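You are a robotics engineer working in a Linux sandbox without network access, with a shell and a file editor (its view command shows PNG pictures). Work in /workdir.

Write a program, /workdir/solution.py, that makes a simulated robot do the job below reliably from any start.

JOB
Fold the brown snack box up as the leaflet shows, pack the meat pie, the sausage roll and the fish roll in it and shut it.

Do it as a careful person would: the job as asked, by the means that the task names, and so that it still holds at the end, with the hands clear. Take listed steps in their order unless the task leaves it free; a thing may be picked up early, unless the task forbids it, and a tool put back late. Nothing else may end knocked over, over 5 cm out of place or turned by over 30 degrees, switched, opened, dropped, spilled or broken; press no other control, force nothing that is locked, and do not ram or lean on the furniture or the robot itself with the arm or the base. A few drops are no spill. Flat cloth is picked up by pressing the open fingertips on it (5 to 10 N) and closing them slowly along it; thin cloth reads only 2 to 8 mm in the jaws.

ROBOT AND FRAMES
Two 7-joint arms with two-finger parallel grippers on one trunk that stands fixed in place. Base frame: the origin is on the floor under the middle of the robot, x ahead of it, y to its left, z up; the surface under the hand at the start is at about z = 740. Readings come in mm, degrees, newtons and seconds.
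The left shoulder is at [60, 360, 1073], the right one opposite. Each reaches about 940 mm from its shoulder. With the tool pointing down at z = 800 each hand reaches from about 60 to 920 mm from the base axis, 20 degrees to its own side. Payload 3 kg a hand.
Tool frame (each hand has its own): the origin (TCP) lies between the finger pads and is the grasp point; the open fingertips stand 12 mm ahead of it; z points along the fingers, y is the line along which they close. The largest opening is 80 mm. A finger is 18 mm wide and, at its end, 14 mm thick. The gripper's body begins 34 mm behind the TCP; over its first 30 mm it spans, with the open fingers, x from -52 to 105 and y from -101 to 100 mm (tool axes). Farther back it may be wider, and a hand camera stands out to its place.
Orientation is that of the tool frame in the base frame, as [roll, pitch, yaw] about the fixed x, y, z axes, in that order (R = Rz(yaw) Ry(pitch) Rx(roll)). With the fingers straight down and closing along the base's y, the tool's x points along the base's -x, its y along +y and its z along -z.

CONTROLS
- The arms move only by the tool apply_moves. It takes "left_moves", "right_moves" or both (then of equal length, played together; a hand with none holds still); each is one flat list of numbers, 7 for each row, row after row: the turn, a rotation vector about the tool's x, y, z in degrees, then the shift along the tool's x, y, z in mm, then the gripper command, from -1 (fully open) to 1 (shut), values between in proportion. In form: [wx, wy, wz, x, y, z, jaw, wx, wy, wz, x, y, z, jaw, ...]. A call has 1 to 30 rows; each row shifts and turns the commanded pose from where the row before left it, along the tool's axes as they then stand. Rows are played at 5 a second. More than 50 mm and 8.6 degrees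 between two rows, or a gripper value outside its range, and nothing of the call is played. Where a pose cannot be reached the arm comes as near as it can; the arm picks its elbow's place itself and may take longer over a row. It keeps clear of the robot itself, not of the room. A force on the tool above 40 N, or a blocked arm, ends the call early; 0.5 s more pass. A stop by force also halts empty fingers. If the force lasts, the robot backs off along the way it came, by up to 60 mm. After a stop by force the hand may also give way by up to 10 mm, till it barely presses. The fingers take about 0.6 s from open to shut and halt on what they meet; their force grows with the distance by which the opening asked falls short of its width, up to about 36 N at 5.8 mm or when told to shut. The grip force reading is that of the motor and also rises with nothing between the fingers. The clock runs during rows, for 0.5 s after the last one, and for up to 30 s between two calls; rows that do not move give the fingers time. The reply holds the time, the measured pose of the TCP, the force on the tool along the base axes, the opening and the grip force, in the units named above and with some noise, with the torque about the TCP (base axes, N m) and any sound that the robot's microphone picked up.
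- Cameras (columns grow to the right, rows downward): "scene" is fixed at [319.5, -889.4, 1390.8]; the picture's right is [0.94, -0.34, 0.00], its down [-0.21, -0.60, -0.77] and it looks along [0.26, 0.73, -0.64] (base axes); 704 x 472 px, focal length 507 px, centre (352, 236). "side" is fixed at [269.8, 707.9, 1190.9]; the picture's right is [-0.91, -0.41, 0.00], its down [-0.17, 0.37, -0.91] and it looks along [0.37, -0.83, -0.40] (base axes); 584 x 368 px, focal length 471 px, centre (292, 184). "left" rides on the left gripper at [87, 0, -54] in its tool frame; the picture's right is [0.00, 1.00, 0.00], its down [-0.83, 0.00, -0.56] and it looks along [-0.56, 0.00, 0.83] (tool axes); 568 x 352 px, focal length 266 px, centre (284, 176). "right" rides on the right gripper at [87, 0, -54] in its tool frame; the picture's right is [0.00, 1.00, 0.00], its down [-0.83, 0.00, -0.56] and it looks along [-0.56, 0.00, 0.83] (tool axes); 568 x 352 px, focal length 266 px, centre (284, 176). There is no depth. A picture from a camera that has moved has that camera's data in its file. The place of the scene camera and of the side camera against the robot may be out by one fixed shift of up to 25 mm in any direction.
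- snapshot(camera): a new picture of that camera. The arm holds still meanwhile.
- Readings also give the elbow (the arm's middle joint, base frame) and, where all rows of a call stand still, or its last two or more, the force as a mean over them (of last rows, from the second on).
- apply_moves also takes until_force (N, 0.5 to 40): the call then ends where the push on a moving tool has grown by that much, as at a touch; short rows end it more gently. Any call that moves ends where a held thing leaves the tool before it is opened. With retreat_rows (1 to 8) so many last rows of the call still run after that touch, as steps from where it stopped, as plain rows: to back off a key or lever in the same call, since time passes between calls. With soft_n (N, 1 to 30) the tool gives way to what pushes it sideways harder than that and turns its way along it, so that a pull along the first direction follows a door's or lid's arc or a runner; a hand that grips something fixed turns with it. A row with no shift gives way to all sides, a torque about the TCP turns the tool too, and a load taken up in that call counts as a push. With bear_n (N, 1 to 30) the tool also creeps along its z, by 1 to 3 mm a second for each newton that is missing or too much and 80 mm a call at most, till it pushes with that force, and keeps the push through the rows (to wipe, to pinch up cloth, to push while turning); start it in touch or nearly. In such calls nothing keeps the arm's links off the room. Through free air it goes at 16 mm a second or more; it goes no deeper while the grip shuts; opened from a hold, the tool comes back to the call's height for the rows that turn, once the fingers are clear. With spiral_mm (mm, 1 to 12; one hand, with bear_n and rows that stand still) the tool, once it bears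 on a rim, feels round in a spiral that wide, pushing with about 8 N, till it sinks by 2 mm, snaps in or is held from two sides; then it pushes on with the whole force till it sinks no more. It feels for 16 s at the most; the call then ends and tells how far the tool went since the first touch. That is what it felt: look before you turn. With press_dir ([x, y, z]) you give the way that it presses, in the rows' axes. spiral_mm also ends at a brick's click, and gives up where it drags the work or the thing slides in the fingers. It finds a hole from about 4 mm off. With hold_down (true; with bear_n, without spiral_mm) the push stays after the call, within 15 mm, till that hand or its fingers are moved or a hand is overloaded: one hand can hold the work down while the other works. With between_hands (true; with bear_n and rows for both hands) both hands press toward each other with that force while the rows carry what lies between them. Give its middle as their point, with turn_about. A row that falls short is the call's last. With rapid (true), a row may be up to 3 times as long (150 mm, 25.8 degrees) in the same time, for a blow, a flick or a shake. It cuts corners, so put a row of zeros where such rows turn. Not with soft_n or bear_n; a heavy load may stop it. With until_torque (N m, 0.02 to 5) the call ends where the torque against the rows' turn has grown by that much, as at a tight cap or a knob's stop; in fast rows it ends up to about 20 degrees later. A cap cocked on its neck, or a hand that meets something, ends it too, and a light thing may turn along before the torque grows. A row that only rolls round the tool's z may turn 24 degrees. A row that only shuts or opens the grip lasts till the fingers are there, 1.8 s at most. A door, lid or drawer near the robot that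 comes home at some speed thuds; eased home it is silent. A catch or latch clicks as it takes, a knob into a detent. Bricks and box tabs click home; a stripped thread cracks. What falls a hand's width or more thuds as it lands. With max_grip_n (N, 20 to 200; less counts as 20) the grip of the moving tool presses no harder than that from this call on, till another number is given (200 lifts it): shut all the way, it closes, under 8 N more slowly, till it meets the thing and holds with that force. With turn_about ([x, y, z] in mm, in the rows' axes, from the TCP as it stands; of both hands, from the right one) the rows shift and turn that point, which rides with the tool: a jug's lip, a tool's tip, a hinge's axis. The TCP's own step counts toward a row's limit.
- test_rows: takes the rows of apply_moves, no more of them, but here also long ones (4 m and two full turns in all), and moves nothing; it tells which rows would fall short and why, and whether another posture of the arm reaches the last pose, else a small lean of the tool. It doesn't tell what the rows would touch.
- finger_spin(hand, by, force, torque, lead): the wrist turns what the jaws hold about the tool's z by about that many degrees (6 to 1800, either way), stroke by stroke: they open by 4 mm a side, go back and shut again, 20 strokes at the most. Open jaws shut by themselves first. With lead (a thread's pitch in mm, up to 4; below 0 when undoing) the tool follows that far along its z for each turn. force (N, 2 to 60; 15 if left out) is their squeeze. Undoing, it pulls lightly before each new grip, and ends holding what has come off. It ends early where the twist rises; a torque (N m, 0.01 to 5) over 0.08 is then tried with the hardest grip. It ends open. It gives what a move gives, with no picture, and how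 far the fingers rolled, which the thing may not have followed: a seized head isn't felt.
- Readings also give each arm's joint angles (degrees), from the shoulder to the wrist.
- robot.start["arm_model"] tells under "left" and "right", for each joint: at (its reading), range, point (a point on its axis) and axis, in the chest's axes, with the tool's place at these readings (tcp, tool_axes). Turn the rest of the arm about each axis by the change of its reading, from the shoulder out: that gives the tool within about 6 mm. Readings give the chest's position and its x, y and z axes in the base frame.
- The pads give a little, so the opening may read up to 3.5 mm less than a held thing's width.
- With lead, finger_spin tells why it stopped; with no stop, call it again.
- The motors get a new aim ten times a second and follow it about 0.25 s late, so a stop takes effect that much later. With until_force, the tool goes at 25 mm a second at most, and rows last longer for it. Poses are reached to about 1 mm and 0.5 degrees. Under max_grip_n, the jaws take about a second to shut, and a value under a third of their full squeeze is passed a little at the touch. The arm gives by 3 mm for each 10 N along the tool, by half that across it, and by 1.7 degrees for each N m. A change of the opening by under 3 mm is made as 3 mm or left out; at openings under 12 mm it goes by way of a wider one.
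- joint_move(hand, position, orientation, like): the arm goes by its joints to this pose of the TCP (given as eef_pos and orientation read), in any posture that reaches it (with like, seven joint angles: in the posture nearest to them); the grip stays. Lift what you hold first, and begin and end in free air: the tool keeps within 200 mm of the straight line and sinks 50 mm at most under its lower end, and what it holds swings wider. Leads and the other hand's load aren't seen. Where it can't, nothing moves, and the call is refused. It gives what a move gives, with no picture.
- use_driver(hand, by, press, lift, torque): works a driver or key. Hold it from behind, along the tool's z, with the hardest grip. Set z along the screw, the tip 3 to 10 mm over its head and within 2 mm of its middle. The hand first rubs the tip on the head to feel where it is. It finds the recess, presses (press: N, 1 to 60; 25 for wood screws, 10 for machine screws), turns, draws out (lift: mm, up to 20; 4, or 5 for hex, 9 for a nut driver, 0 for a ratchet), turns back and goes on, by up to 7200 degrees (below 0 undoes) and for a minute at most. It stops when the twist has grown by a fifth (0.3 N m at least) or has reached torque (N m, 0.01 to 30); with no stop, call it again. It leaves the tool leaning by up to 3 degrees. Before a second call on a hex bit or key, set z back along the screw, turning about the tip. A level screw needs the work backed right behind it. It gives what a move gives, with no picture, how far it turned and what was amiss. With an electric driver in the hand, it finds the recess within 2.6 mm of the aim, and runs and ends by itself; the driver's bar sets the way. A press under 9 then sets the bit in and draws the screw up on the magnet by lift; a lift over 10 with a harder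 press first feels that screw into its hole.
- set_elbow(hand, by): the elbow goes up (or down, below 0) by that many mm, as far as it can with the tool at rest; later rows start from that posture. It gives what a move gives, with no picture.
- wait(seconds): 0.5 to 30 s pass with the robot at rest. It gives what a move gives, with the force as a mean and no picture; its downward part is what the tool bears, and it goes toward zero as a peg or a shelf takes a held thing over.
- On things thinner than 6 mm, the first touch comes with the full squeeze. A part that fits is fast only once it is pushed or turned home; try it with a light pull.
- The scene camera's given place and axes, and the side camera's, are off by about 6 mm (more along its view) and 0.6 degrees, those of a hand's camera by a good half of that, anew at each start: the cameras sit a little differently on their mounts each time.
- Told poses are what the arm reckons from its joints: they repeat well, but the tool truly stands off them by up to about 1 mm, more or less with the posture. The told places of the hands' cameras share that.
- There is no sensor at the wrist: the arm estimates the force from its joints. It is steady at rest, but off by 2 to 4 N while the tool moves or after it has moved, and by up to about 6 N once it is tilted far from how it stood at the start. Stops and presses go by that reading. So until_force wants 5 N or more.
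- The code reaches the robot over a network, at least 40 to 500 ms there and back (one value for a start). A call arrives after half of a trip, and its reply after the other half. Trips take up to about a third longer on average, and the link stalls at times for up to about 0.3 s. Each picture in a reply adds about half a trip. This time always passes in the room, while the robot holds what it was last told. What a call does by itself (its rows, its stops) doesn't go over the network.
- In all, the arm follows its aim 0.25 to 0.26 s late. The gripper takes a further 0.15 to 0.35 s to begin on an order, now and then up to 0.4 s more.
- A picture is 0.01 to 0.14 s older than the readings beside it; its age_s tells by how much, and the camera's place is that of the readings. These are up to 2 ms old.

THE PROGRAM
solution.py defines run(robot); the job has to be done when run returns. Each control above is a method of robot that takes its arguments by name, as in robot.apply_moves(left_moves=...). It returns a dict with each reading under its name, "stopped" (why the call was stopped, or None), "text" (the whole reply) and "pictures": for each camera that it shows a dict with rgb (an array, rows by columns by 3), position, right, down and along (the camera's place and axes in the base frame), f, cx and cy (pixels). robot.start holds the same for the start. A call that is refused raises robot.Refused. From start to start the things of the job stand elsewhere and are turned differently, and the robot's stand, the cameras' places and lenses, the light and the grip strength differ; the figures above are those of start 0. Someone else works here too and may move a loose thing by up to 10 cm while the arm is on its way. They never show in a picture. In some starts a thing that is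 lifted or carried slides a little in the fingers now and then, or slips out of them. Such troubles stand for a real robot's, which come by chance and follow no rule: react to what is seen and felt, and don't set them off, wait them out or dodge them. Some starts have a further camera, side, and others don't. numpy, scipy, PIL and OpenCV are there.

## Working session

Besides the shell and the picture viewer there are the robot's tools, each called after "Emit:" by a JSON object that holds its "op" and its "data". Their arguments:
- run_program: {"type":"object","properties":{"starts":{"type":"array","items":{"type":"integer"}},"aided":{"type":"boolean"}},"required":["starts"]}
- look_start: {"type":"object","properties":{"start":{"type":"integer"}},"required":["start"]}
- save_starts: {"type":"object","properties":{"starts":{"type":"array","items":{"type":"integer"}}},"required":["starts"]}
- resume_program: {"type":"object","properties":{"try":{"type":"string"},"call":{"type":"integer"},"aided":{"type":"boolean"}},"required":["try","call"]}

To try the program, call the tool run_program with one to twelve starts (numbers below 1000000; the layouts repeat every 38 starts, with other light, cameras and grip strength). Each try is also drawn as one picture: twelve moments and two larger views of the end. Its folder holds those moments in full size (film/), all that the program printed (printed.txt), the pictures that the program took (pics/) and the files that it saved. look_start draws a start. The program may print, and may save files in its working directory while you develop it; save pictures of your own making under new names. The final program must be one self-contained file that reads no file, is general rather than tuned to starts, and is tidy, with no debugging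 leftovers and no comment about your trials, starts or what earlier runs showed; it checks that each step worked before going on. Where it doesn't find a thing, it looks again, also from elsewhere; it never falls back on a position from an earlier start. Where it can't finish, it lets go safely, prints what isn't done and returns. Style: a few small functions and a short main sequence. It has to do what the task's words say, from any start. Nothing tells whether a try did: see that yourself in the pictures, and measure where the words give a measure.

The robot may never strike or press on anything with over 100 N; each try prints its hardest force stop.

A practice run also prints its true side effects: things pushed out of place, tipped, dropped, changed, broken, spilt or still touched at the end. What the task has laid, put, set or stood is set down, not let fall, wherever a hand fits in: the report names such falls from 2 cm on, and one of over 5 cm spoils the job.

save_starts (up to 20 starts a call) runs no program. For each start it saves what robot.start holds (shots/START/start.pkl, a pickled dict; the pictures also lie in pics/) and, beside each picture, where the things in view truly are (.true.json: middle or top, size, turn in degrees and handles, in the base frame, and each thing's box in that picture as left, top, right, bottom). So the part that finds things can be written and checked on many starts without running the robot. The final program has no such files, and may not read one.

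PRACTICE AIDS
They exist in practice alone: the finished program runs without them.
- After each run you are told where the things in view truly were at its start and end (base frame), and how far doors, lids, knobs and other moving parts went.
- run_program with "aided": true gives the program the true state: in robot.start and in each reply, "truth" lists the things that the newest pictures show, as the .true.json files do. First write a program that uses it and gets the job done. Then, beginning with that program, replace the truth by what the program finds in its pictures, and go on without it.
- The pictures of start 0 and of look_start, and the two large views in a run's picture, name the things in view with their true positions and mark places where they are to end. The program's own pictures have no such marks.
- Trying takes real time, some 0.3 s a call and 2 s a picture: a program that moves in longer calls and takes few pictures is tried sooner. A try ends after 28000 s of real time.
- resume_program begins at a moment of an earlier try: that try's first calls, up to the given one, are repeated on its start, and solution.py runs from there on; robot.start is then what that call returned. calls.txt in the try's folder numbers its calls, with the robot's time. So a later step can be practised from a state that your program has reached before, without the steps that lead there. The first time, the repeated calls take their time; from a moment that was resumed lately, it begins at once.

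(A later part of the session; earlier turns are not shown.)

```bash
cd /workdir; ls; ls dev; cat dev/lib0.py dev/lib1.py
```

```text
dev
pics
runs
shots
solution.py
start0
e1.py
e10.py
e11.py
e12.py
e13.py
e14.py
e15.py
e16.py
e17.py
e18.py
e19.py
e2.py
e20.py
e21.py
e22.py
e23.py
e24.py
e25.py
e26.py
e3.py
e4.py
e5.py
e6.py
e7.py
e8.py
e9.py
edge.py
handprof.py
kin.py
l002.png
l004.png
l007.png
l009.png
l011.png
l014.png
l016.png
l018.png
l021.png
lay.py
lib0.py
lib1.py
lib2.py
m_a.png
m_b.png
m_c.png
mont.py
o014.png
o016.png
o018.png
o021.png
ortho.py
summ.py
t.png
t2.png
import numpy as np, pickle, time
from scipy.spatial.transform import Rotation as Rot
np.set_printoptions(precision=1, suppress=True, linewidth=170)
DOWN = np.diag([-1., 1, -1])
CAM = np.array([87., 0, -54])
HANDS = ('left', 'right')
def rot(axis, deg):
    a = np.eye(3)['xyz'.index(axis)] if isinstance(axis, str) else np.array(axis, float)/np.linalg.norm(axis)
    return Rot.from_rotvec(a*np.radians(deg)).as_matrix()
def jaw(mm): return float(np.clip(1-mm/40, -1, 1))
def cs(d): return np.cos(np.radians(d)), np.sin(np.radians(d))
class Bot:
    """poses are given in the box frame: (R, tip position, opening)"""
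    def __init__(s, robot):
        s.robot = robot; s.r = robot.start
        s.open = {h: (0 if s.r[h+'_opening']<6 else round(s.r[h+'_opening'])) for h in HANDS}
        s.cmd = {h: s.meas(h) for h in HANDS}
        s.F = (np.eye(3), np.zeros(3)); s.T = {}; s.verbose = False; s.strict = True
    def frame(s, x, y, th): s.F = (rot('z', th), np.array([x, y, 740.]))
    def meas(s, h):
        return Rot.from_euler('xyz', s.r[h+'_orientation'], degrees=True).as_matrix(), np.array(s.r[h+'_eef_pos'], float)
    def local(s, R, p): return s.F[0].T @ R, s.F[0].T @ (p + 12*R[:,2] - s.F[1])
    def pose(s, h): return s.local(*s.cmd[h])
    def world(s, R, p):
        R = s.F[0] @ R
        return R, s.F[0] @ np.array(p, float) + s.F[1] - 12*R[:,2]
    def plan(s, ways, step, turn):
        cur = dict(s.cmd); op = dict(s.open); out = []
        for i in range(max(len(w) for w in ways.values())):
            seg = {}; n = 1
            for h, way in ways.items():
                w_ = way[min(i, len(way)-1)]
                R1, p1 = s.world(w_[0], w_[1]); R0, p0 = cur[h]
                w = Rot.from_matrix(R0.T @ R1).as_rotvec()
                n = int(max(n, np.ceil(np.linalg.norm(p1-p0)/step-1e-6), np.ceil(np.degrees(np.linalg.norm(w))/turn-1e-6)))
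                seg[h] = (R0, p0, w, p1, w_[2] if len(w_) > 2 else op[h]); cur[h] = (R1, p1); op[h] = seg[h][4]
            for k in range(1, n+1):
                out.append({h: (R0 @ Rot.from_rotvec(w*k/n).as_matrix(), p0+(p1-p0)*k/n, o) for h, (R0, p0, w, p1, o) in seg.items()})
        return out
    def rows(s, chunk):
        args = {}
        for h in chunk[0]:
            R0, p0 = s.cmd[h]; rows = []
            for c in chunk:
                R, p, o = c[h]
                rows += list(Rot.from_matrix(R0.T @ R).as_rotvec(degrees=True)) + list(R0.T @ (p-p0)) + [jaw(o)]
                R0, p0 = R, p
            args[h+'_moves'] = [float(v) for v in rows]
        return args
    def log(s, hs, tag=''):
        r = s.r
        extra = [l for l in r['text'].split('\n') if not l.startswith(('clock','left_','right_','chest','stops so')) and 'joints allow' not in l]
        o = f"[{r['clock']:.1f}] {tag}"
        for h in hs:
            p = s.local(*s.meas(h))[1]
            o += f" {h[0].upper()} p{p} e{p-s.pose(h)[1]} F{s.F[0].T@np.array(r[h+'_force'])} op {r[h+'_opening']} {r[h+'_finger_force']}"
        print(o, *extra)
    def go(s, left=None, right=None, step=40, turn=8, tag='', **kw):
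        ways = {h: ([w] if isinstance(w, tuple) else w) for h, w in (('left', left), ('right', right)) if w is not None}
        plan = s.plan(ways, step, turn)
        for i in range(0, len(plan), 30):
            chunk = plan[i:i+30]
            s.r = s.robot.apply_moves(**s.rows(chunk), **kw)
            t = s.r['text']; bad = False
            for h in ways:
                s.cmd[h] = chunk[-1][h][:2]; s.open[h] = chunk[-1][h][2]
            if s.r['stopped'] or 'hand out of reach' in t or 'bear_n' in kw or 'soft_n' in kw or 'now the measured' in t:
                s.cmd = {h: s.meas(h) for h in HANDS}; bad = True
            if bad: break
        if bad or s.verbose or 'heard' in t or 'click' in t: s.log(ways, tag)
        if bad and s.strict: raise SystemExit
        return s.r
    def test(s, left=None, right=None):
        ways = {h: ([w] if isinstance(w, tuple) else w) for h, w in (('left', left), ('right', right)) if w is not None}
        r = s.robot.test_rows(**s.rows(s.plan(ways, 1e4, 1e4)))
        print('TEST', r['text'])
    def still(s, h, n=3, op=None, **kw):
        R, p = s.pose(h)
        return s.go(**{h: [(R, p, s.open[h] if op is None else op)]*n}, **kw)
    def truth(s, *cams):
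        T = {}
        for c in cams or ('scene',):
            for t in s.robot.snapshot(camera=c).get('truth', []): T[t['name'].replace('brown snack box ', '')] = t
        s.T.update(T)
        print('    T', {''.join(w[0] for w in k.split()): t['now'] for k, t in T.items() if 'now' in t and abs(t['now']) > 0.6}, [T['brown snack box'][k] for k in ('centre','yaw','tilt')] if 'brown snack box' in T else None)
        return T
    def reframe(s):
        T = s.T; c = np.array(T['brown snack box']['centre'][:2]); s.frame(c[0], c[1], T['brown snack box']['yaw']-180)
def tool(yaw=0, rx=0, ry=0): return rot('x', rx) @ rot('y', ry) @ rot('z', yaw) @ DOWN
def trueframe(b, T=None):
    T = T or {t['name'].replace('brown snack box ', ''): t for t in b.robot.start['truth']}
    c = np.array(T['brown snack box']['centre'][:2], float)
    ref = {'lid': (0,-241.3), 'back wall': (0,-123.3), 'front wall': (0,123.4), 'right side': (-118.1,0), 'left side': (118.1,0), 'lid flap': (0,-354.6), 'inner wall': (0,182.6)}
    piv = {'back wall': (0,-96.5), 'front wall': (0,96.5), 'right side': (-91.5,0), 'left side': (91.5,0)}
    A = [(0,0)]; B = [c]
    for k, v in piv.items():
        if k in T: A.append(v); B.append(T[k]['pivot'][:2])
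    if 'lid' in T and abs(T['lid']['now'])<3 and abs(T.get('back wall',{'now':0})['now'])<3: A.append(ref['lid']); B.append(T['lid']['centre'][:2])
    A = np.array(A, float); B = np.array(B, float); a = A-A.mean(0); bb = B-B.mean(0)
    th = np.degrees(np.arctan2((a[:,0]*bb[:,1]-a[:,1]*bb[:,0]).sum(), (a*bb).sum())) if len(A) > 2 else (T['brown snack box']['yaw'])%360-180
    o = B.mean(0) - rot('z', th)[:2,:2] @ A.mean(0)
    b.frame(o[0], o[1], th); print('frame', o, round(th,1))
class Crease:
    """frame on a crease: X points out over the flat panel, Z up"""
    def __init__(s, x, y, psi): s.o = np.array([x, y, 0.]); s.Q = rot('z', psi); s.psi = psi
    def at(s, yaw, lean, p, *g):
        # yaw in the box frame; lean>0 tips the tool's top outward
        return (s.Q @ rot('y', lean) @ s.Q.T @ tool(yaw), s.o + s.Q @ np.array(p, float), *g)
def pinch(b, h, C, yaw, L, t0, a, tmax=27, press=7):
    def P(tau, g, xin, z=2.7):
        c, s_ = cs(tau); k = g/2+10
        return C.at(yaw, -tau, [xin + k*c, 0, z + k*s_], g)
    g0 = min(80, L + a - 10 + 7)
    b.go(**{h: P(t0, g0, -a, 20)})
    b.go(**{h: P(t0, g0, -a, 6)}, step=5)
    b.go(**{h: P(t0, g0, -a, 2.7-press)}, step=0.8)
    R, p = b.pose(h)
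    g1 = L + a - 10 - 4
    b.go(**{h: [(R, p, g) for g in np.repeat(np.linspace(g0, g1, 4)[1:], 2)]})
    x1 = -a + (g0-g1)/2
    way = []
    for t in np.arange(3, tmax+1, 3):
        c, s_ = cs(t); d = a*(1-c) + L - np.sqrt(L*L-(a*s_)**2)
        g = g1 - 3*np.ceil(d/3-0.2)
        way.append(P(t, g, x1, 2.7-press))
    b.go(**{h: way}); b.truth(h)
    R, p = b.pose(h)
    b.go(**{h: [(R, p+[0,0,15])]}, step=3)
    b.go(**{h: P(0, g0, -a, 60)})
class Edge:
    """a crease with its frame: X out over the flat panel, Y along the crease, Z up"""
    def __init__(s, x, y, psi, yaw, L):
        s.o = np.array([x, y, 0.]); s.Q = rot('z', psi); s.yaw = yaw; s.L = L
    def put(s, x, z, lean=0, roll=0, psi=0, side=0, g=0, y=0, lead=9):
        R = rot('y', lean) @ rot('x', roll) @ rot('z', psi); k = side*(g/2+7)
        p = np.array([x, y+k, z]) - R @ np.array([-lead, k, 0])
        return s.Q @ R @ s.Q.T @ tool(s.yaw), s.o + s.Q @ p, g
    def on(s, phi, lean, bite, **kw):
        """finger side against the panel at angle phi, the tip corner `bite` below its edge"""
        c, sn = cs(phi); e = np.array([s.L*c + 1.35*sn, 1.35 + s.L*sn - 1.35*c])
        a, b_ = cs(max(phi, 90-lean))
        return s.put(e[0]-bite*a, e[1]-bite*b_, lean, **kw)
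def hold(b, h, R, x, y, press=9, g=0):
    b.go(**{h: [(R, [x, y, 70], g), (R, [x, y, 8], g)]})
    b.go(**{h: (R, [x, y, 4.5-press], g)}, step=0.8)
def walk(b, h, E, g=40, bite=3, show=True):
    L = E.L
    b.go(**{h: [E.put(L+6, 50, 0, -1, 4, 1, g), E.put(L+6, 4, 0, -1, 4, 1, g)]})
    b.go(**{h: [E.put(L+4, -1.5, 0, -1, 4, 1, g), E.put(L-bite, -1.5, 0, -1, 4, 1, g)]}, step=0.8)
    b.go(**{h: E.put(L-bite, 7, 0, 7, 4, 1, g)}, step=2)
    if show: b.truth(h)
    b.go(**{h: E.put(L-bite-0.5, 0.5, 0, 7, -4, -1, g)}, step=2, turn=3)
    if show: b.truth(h)
def look(b, *cams):
    for c in cams:
        for t in b.robot.snapshot(camera=c).get('truth', []):
            b.T[t['name'].replace('brown snack box ', '')] = t
def ang(b, name, cam):
    look(b, cam); return b.T[name]['now']
def show(b, tag, *cams):
    look(b, *cams); B = b.T['brown snack box']
    print(f"[{b.r['clock']:.0f}]", tag, ' '.join(f"{''.join(w[0] for w in k.split())}={t['now']:.0f}" for k, t in b.T.items() if 'now' in t and abs(t['now']) > 1), B['centre'], B['yaw'], B['tilt'])
def refresh(b):
    b.T = {}; look(b, 'scene', 'side', 'left', 'right'); trueframe(b, b.T)
def pry(b, h, E, bite=7, top=45, lean=-3):
    L = E.L
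    b.go(**{h: [E.put(L+4, 30, lean, lead=14), E.put(L+4, 3, lean, lead=14)]})
    b.go(**{h: E.put(L+4, -1.5, lean, lead=14)}, step=0.8)
    z = b.local(*b.meas(h))[1][2] - b.pose(h)[1][2] - 1.5
    b.go(**{h: [E.put(L+4, z-0.3, lean, lead=14), E.put(L-bite, z-0.3, lean, lead=14)]}, step=0.8)
    b.go(**{h: [E.put((L-bite)*cs(a)[0], z+(L-bite)*cs(a)[1], lean, lead=14) for a in np.arange(3, top+1, 3)]}, step=3)
    b.log([h]); show(b, 'pried', h)
    b.go(**{h: [E.put((L-2)*cs(a)[0], z+(L-2)*cs(a)[1], lean, lead=14) for a in np.arange(top-8, 20, -8)]+[E.put(L+12, 25, lean, lead=14), E.put(L+20, 60, lean, lead=14)]}, step=8)
def sweep(b, h, E, top):
    b.go(**{h: [E.put(E.L+15, 50, 25), E.put(E.L+12, 9, 25)]})
    b.go(**{h: [E.on(a, 25, 7 if a < 30 else 10) for a in list(range(15, top, 5))+[top]]}, step=5)
    b.log([h]); show(b, 'swept', h)
    b.go(**{h: [E.on(a, 25, 10) for a in range(top-8, top-50, -8)]+[E.put(30, 90, 25)]}, step=12)
    show(b, 'rest', h)
def lift(b, h, dz=70):
    R, p = b.pose(h); b.go(**{h: [(R, p+[0, 0, 10]), (R, p+[0, 0, dz])]}, step=20)
def ear(b, h, sx, sy, yaw, top=118):
    """vertical hinge at (91.5 sx, 93.2 sy)"""
    def P(a, r=42, z=22, off=14):
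        c, s_ = cs(a); d = np.array([-sx*s_, sy*c]); n = np.array([sx*c, sy*s_])
        p = np.array([91.5*sx, 93.2*sy]) + r*d + off*n
        return (tool(yaw), [p[0], p[1], z], 0)
    b.go(**{h: [P(0, z=90, off=30), P(0, off=30)]})
    b.go(**{h: [P(a) for a in list(range(0, top, 8))+[top]]}, step=8)
    show(b, 'ear', h)
    b.go(**{h: [P(a) for a in range(top-12, top-50, -12)]+[P(top-50, z=90)]}, step=20)
```

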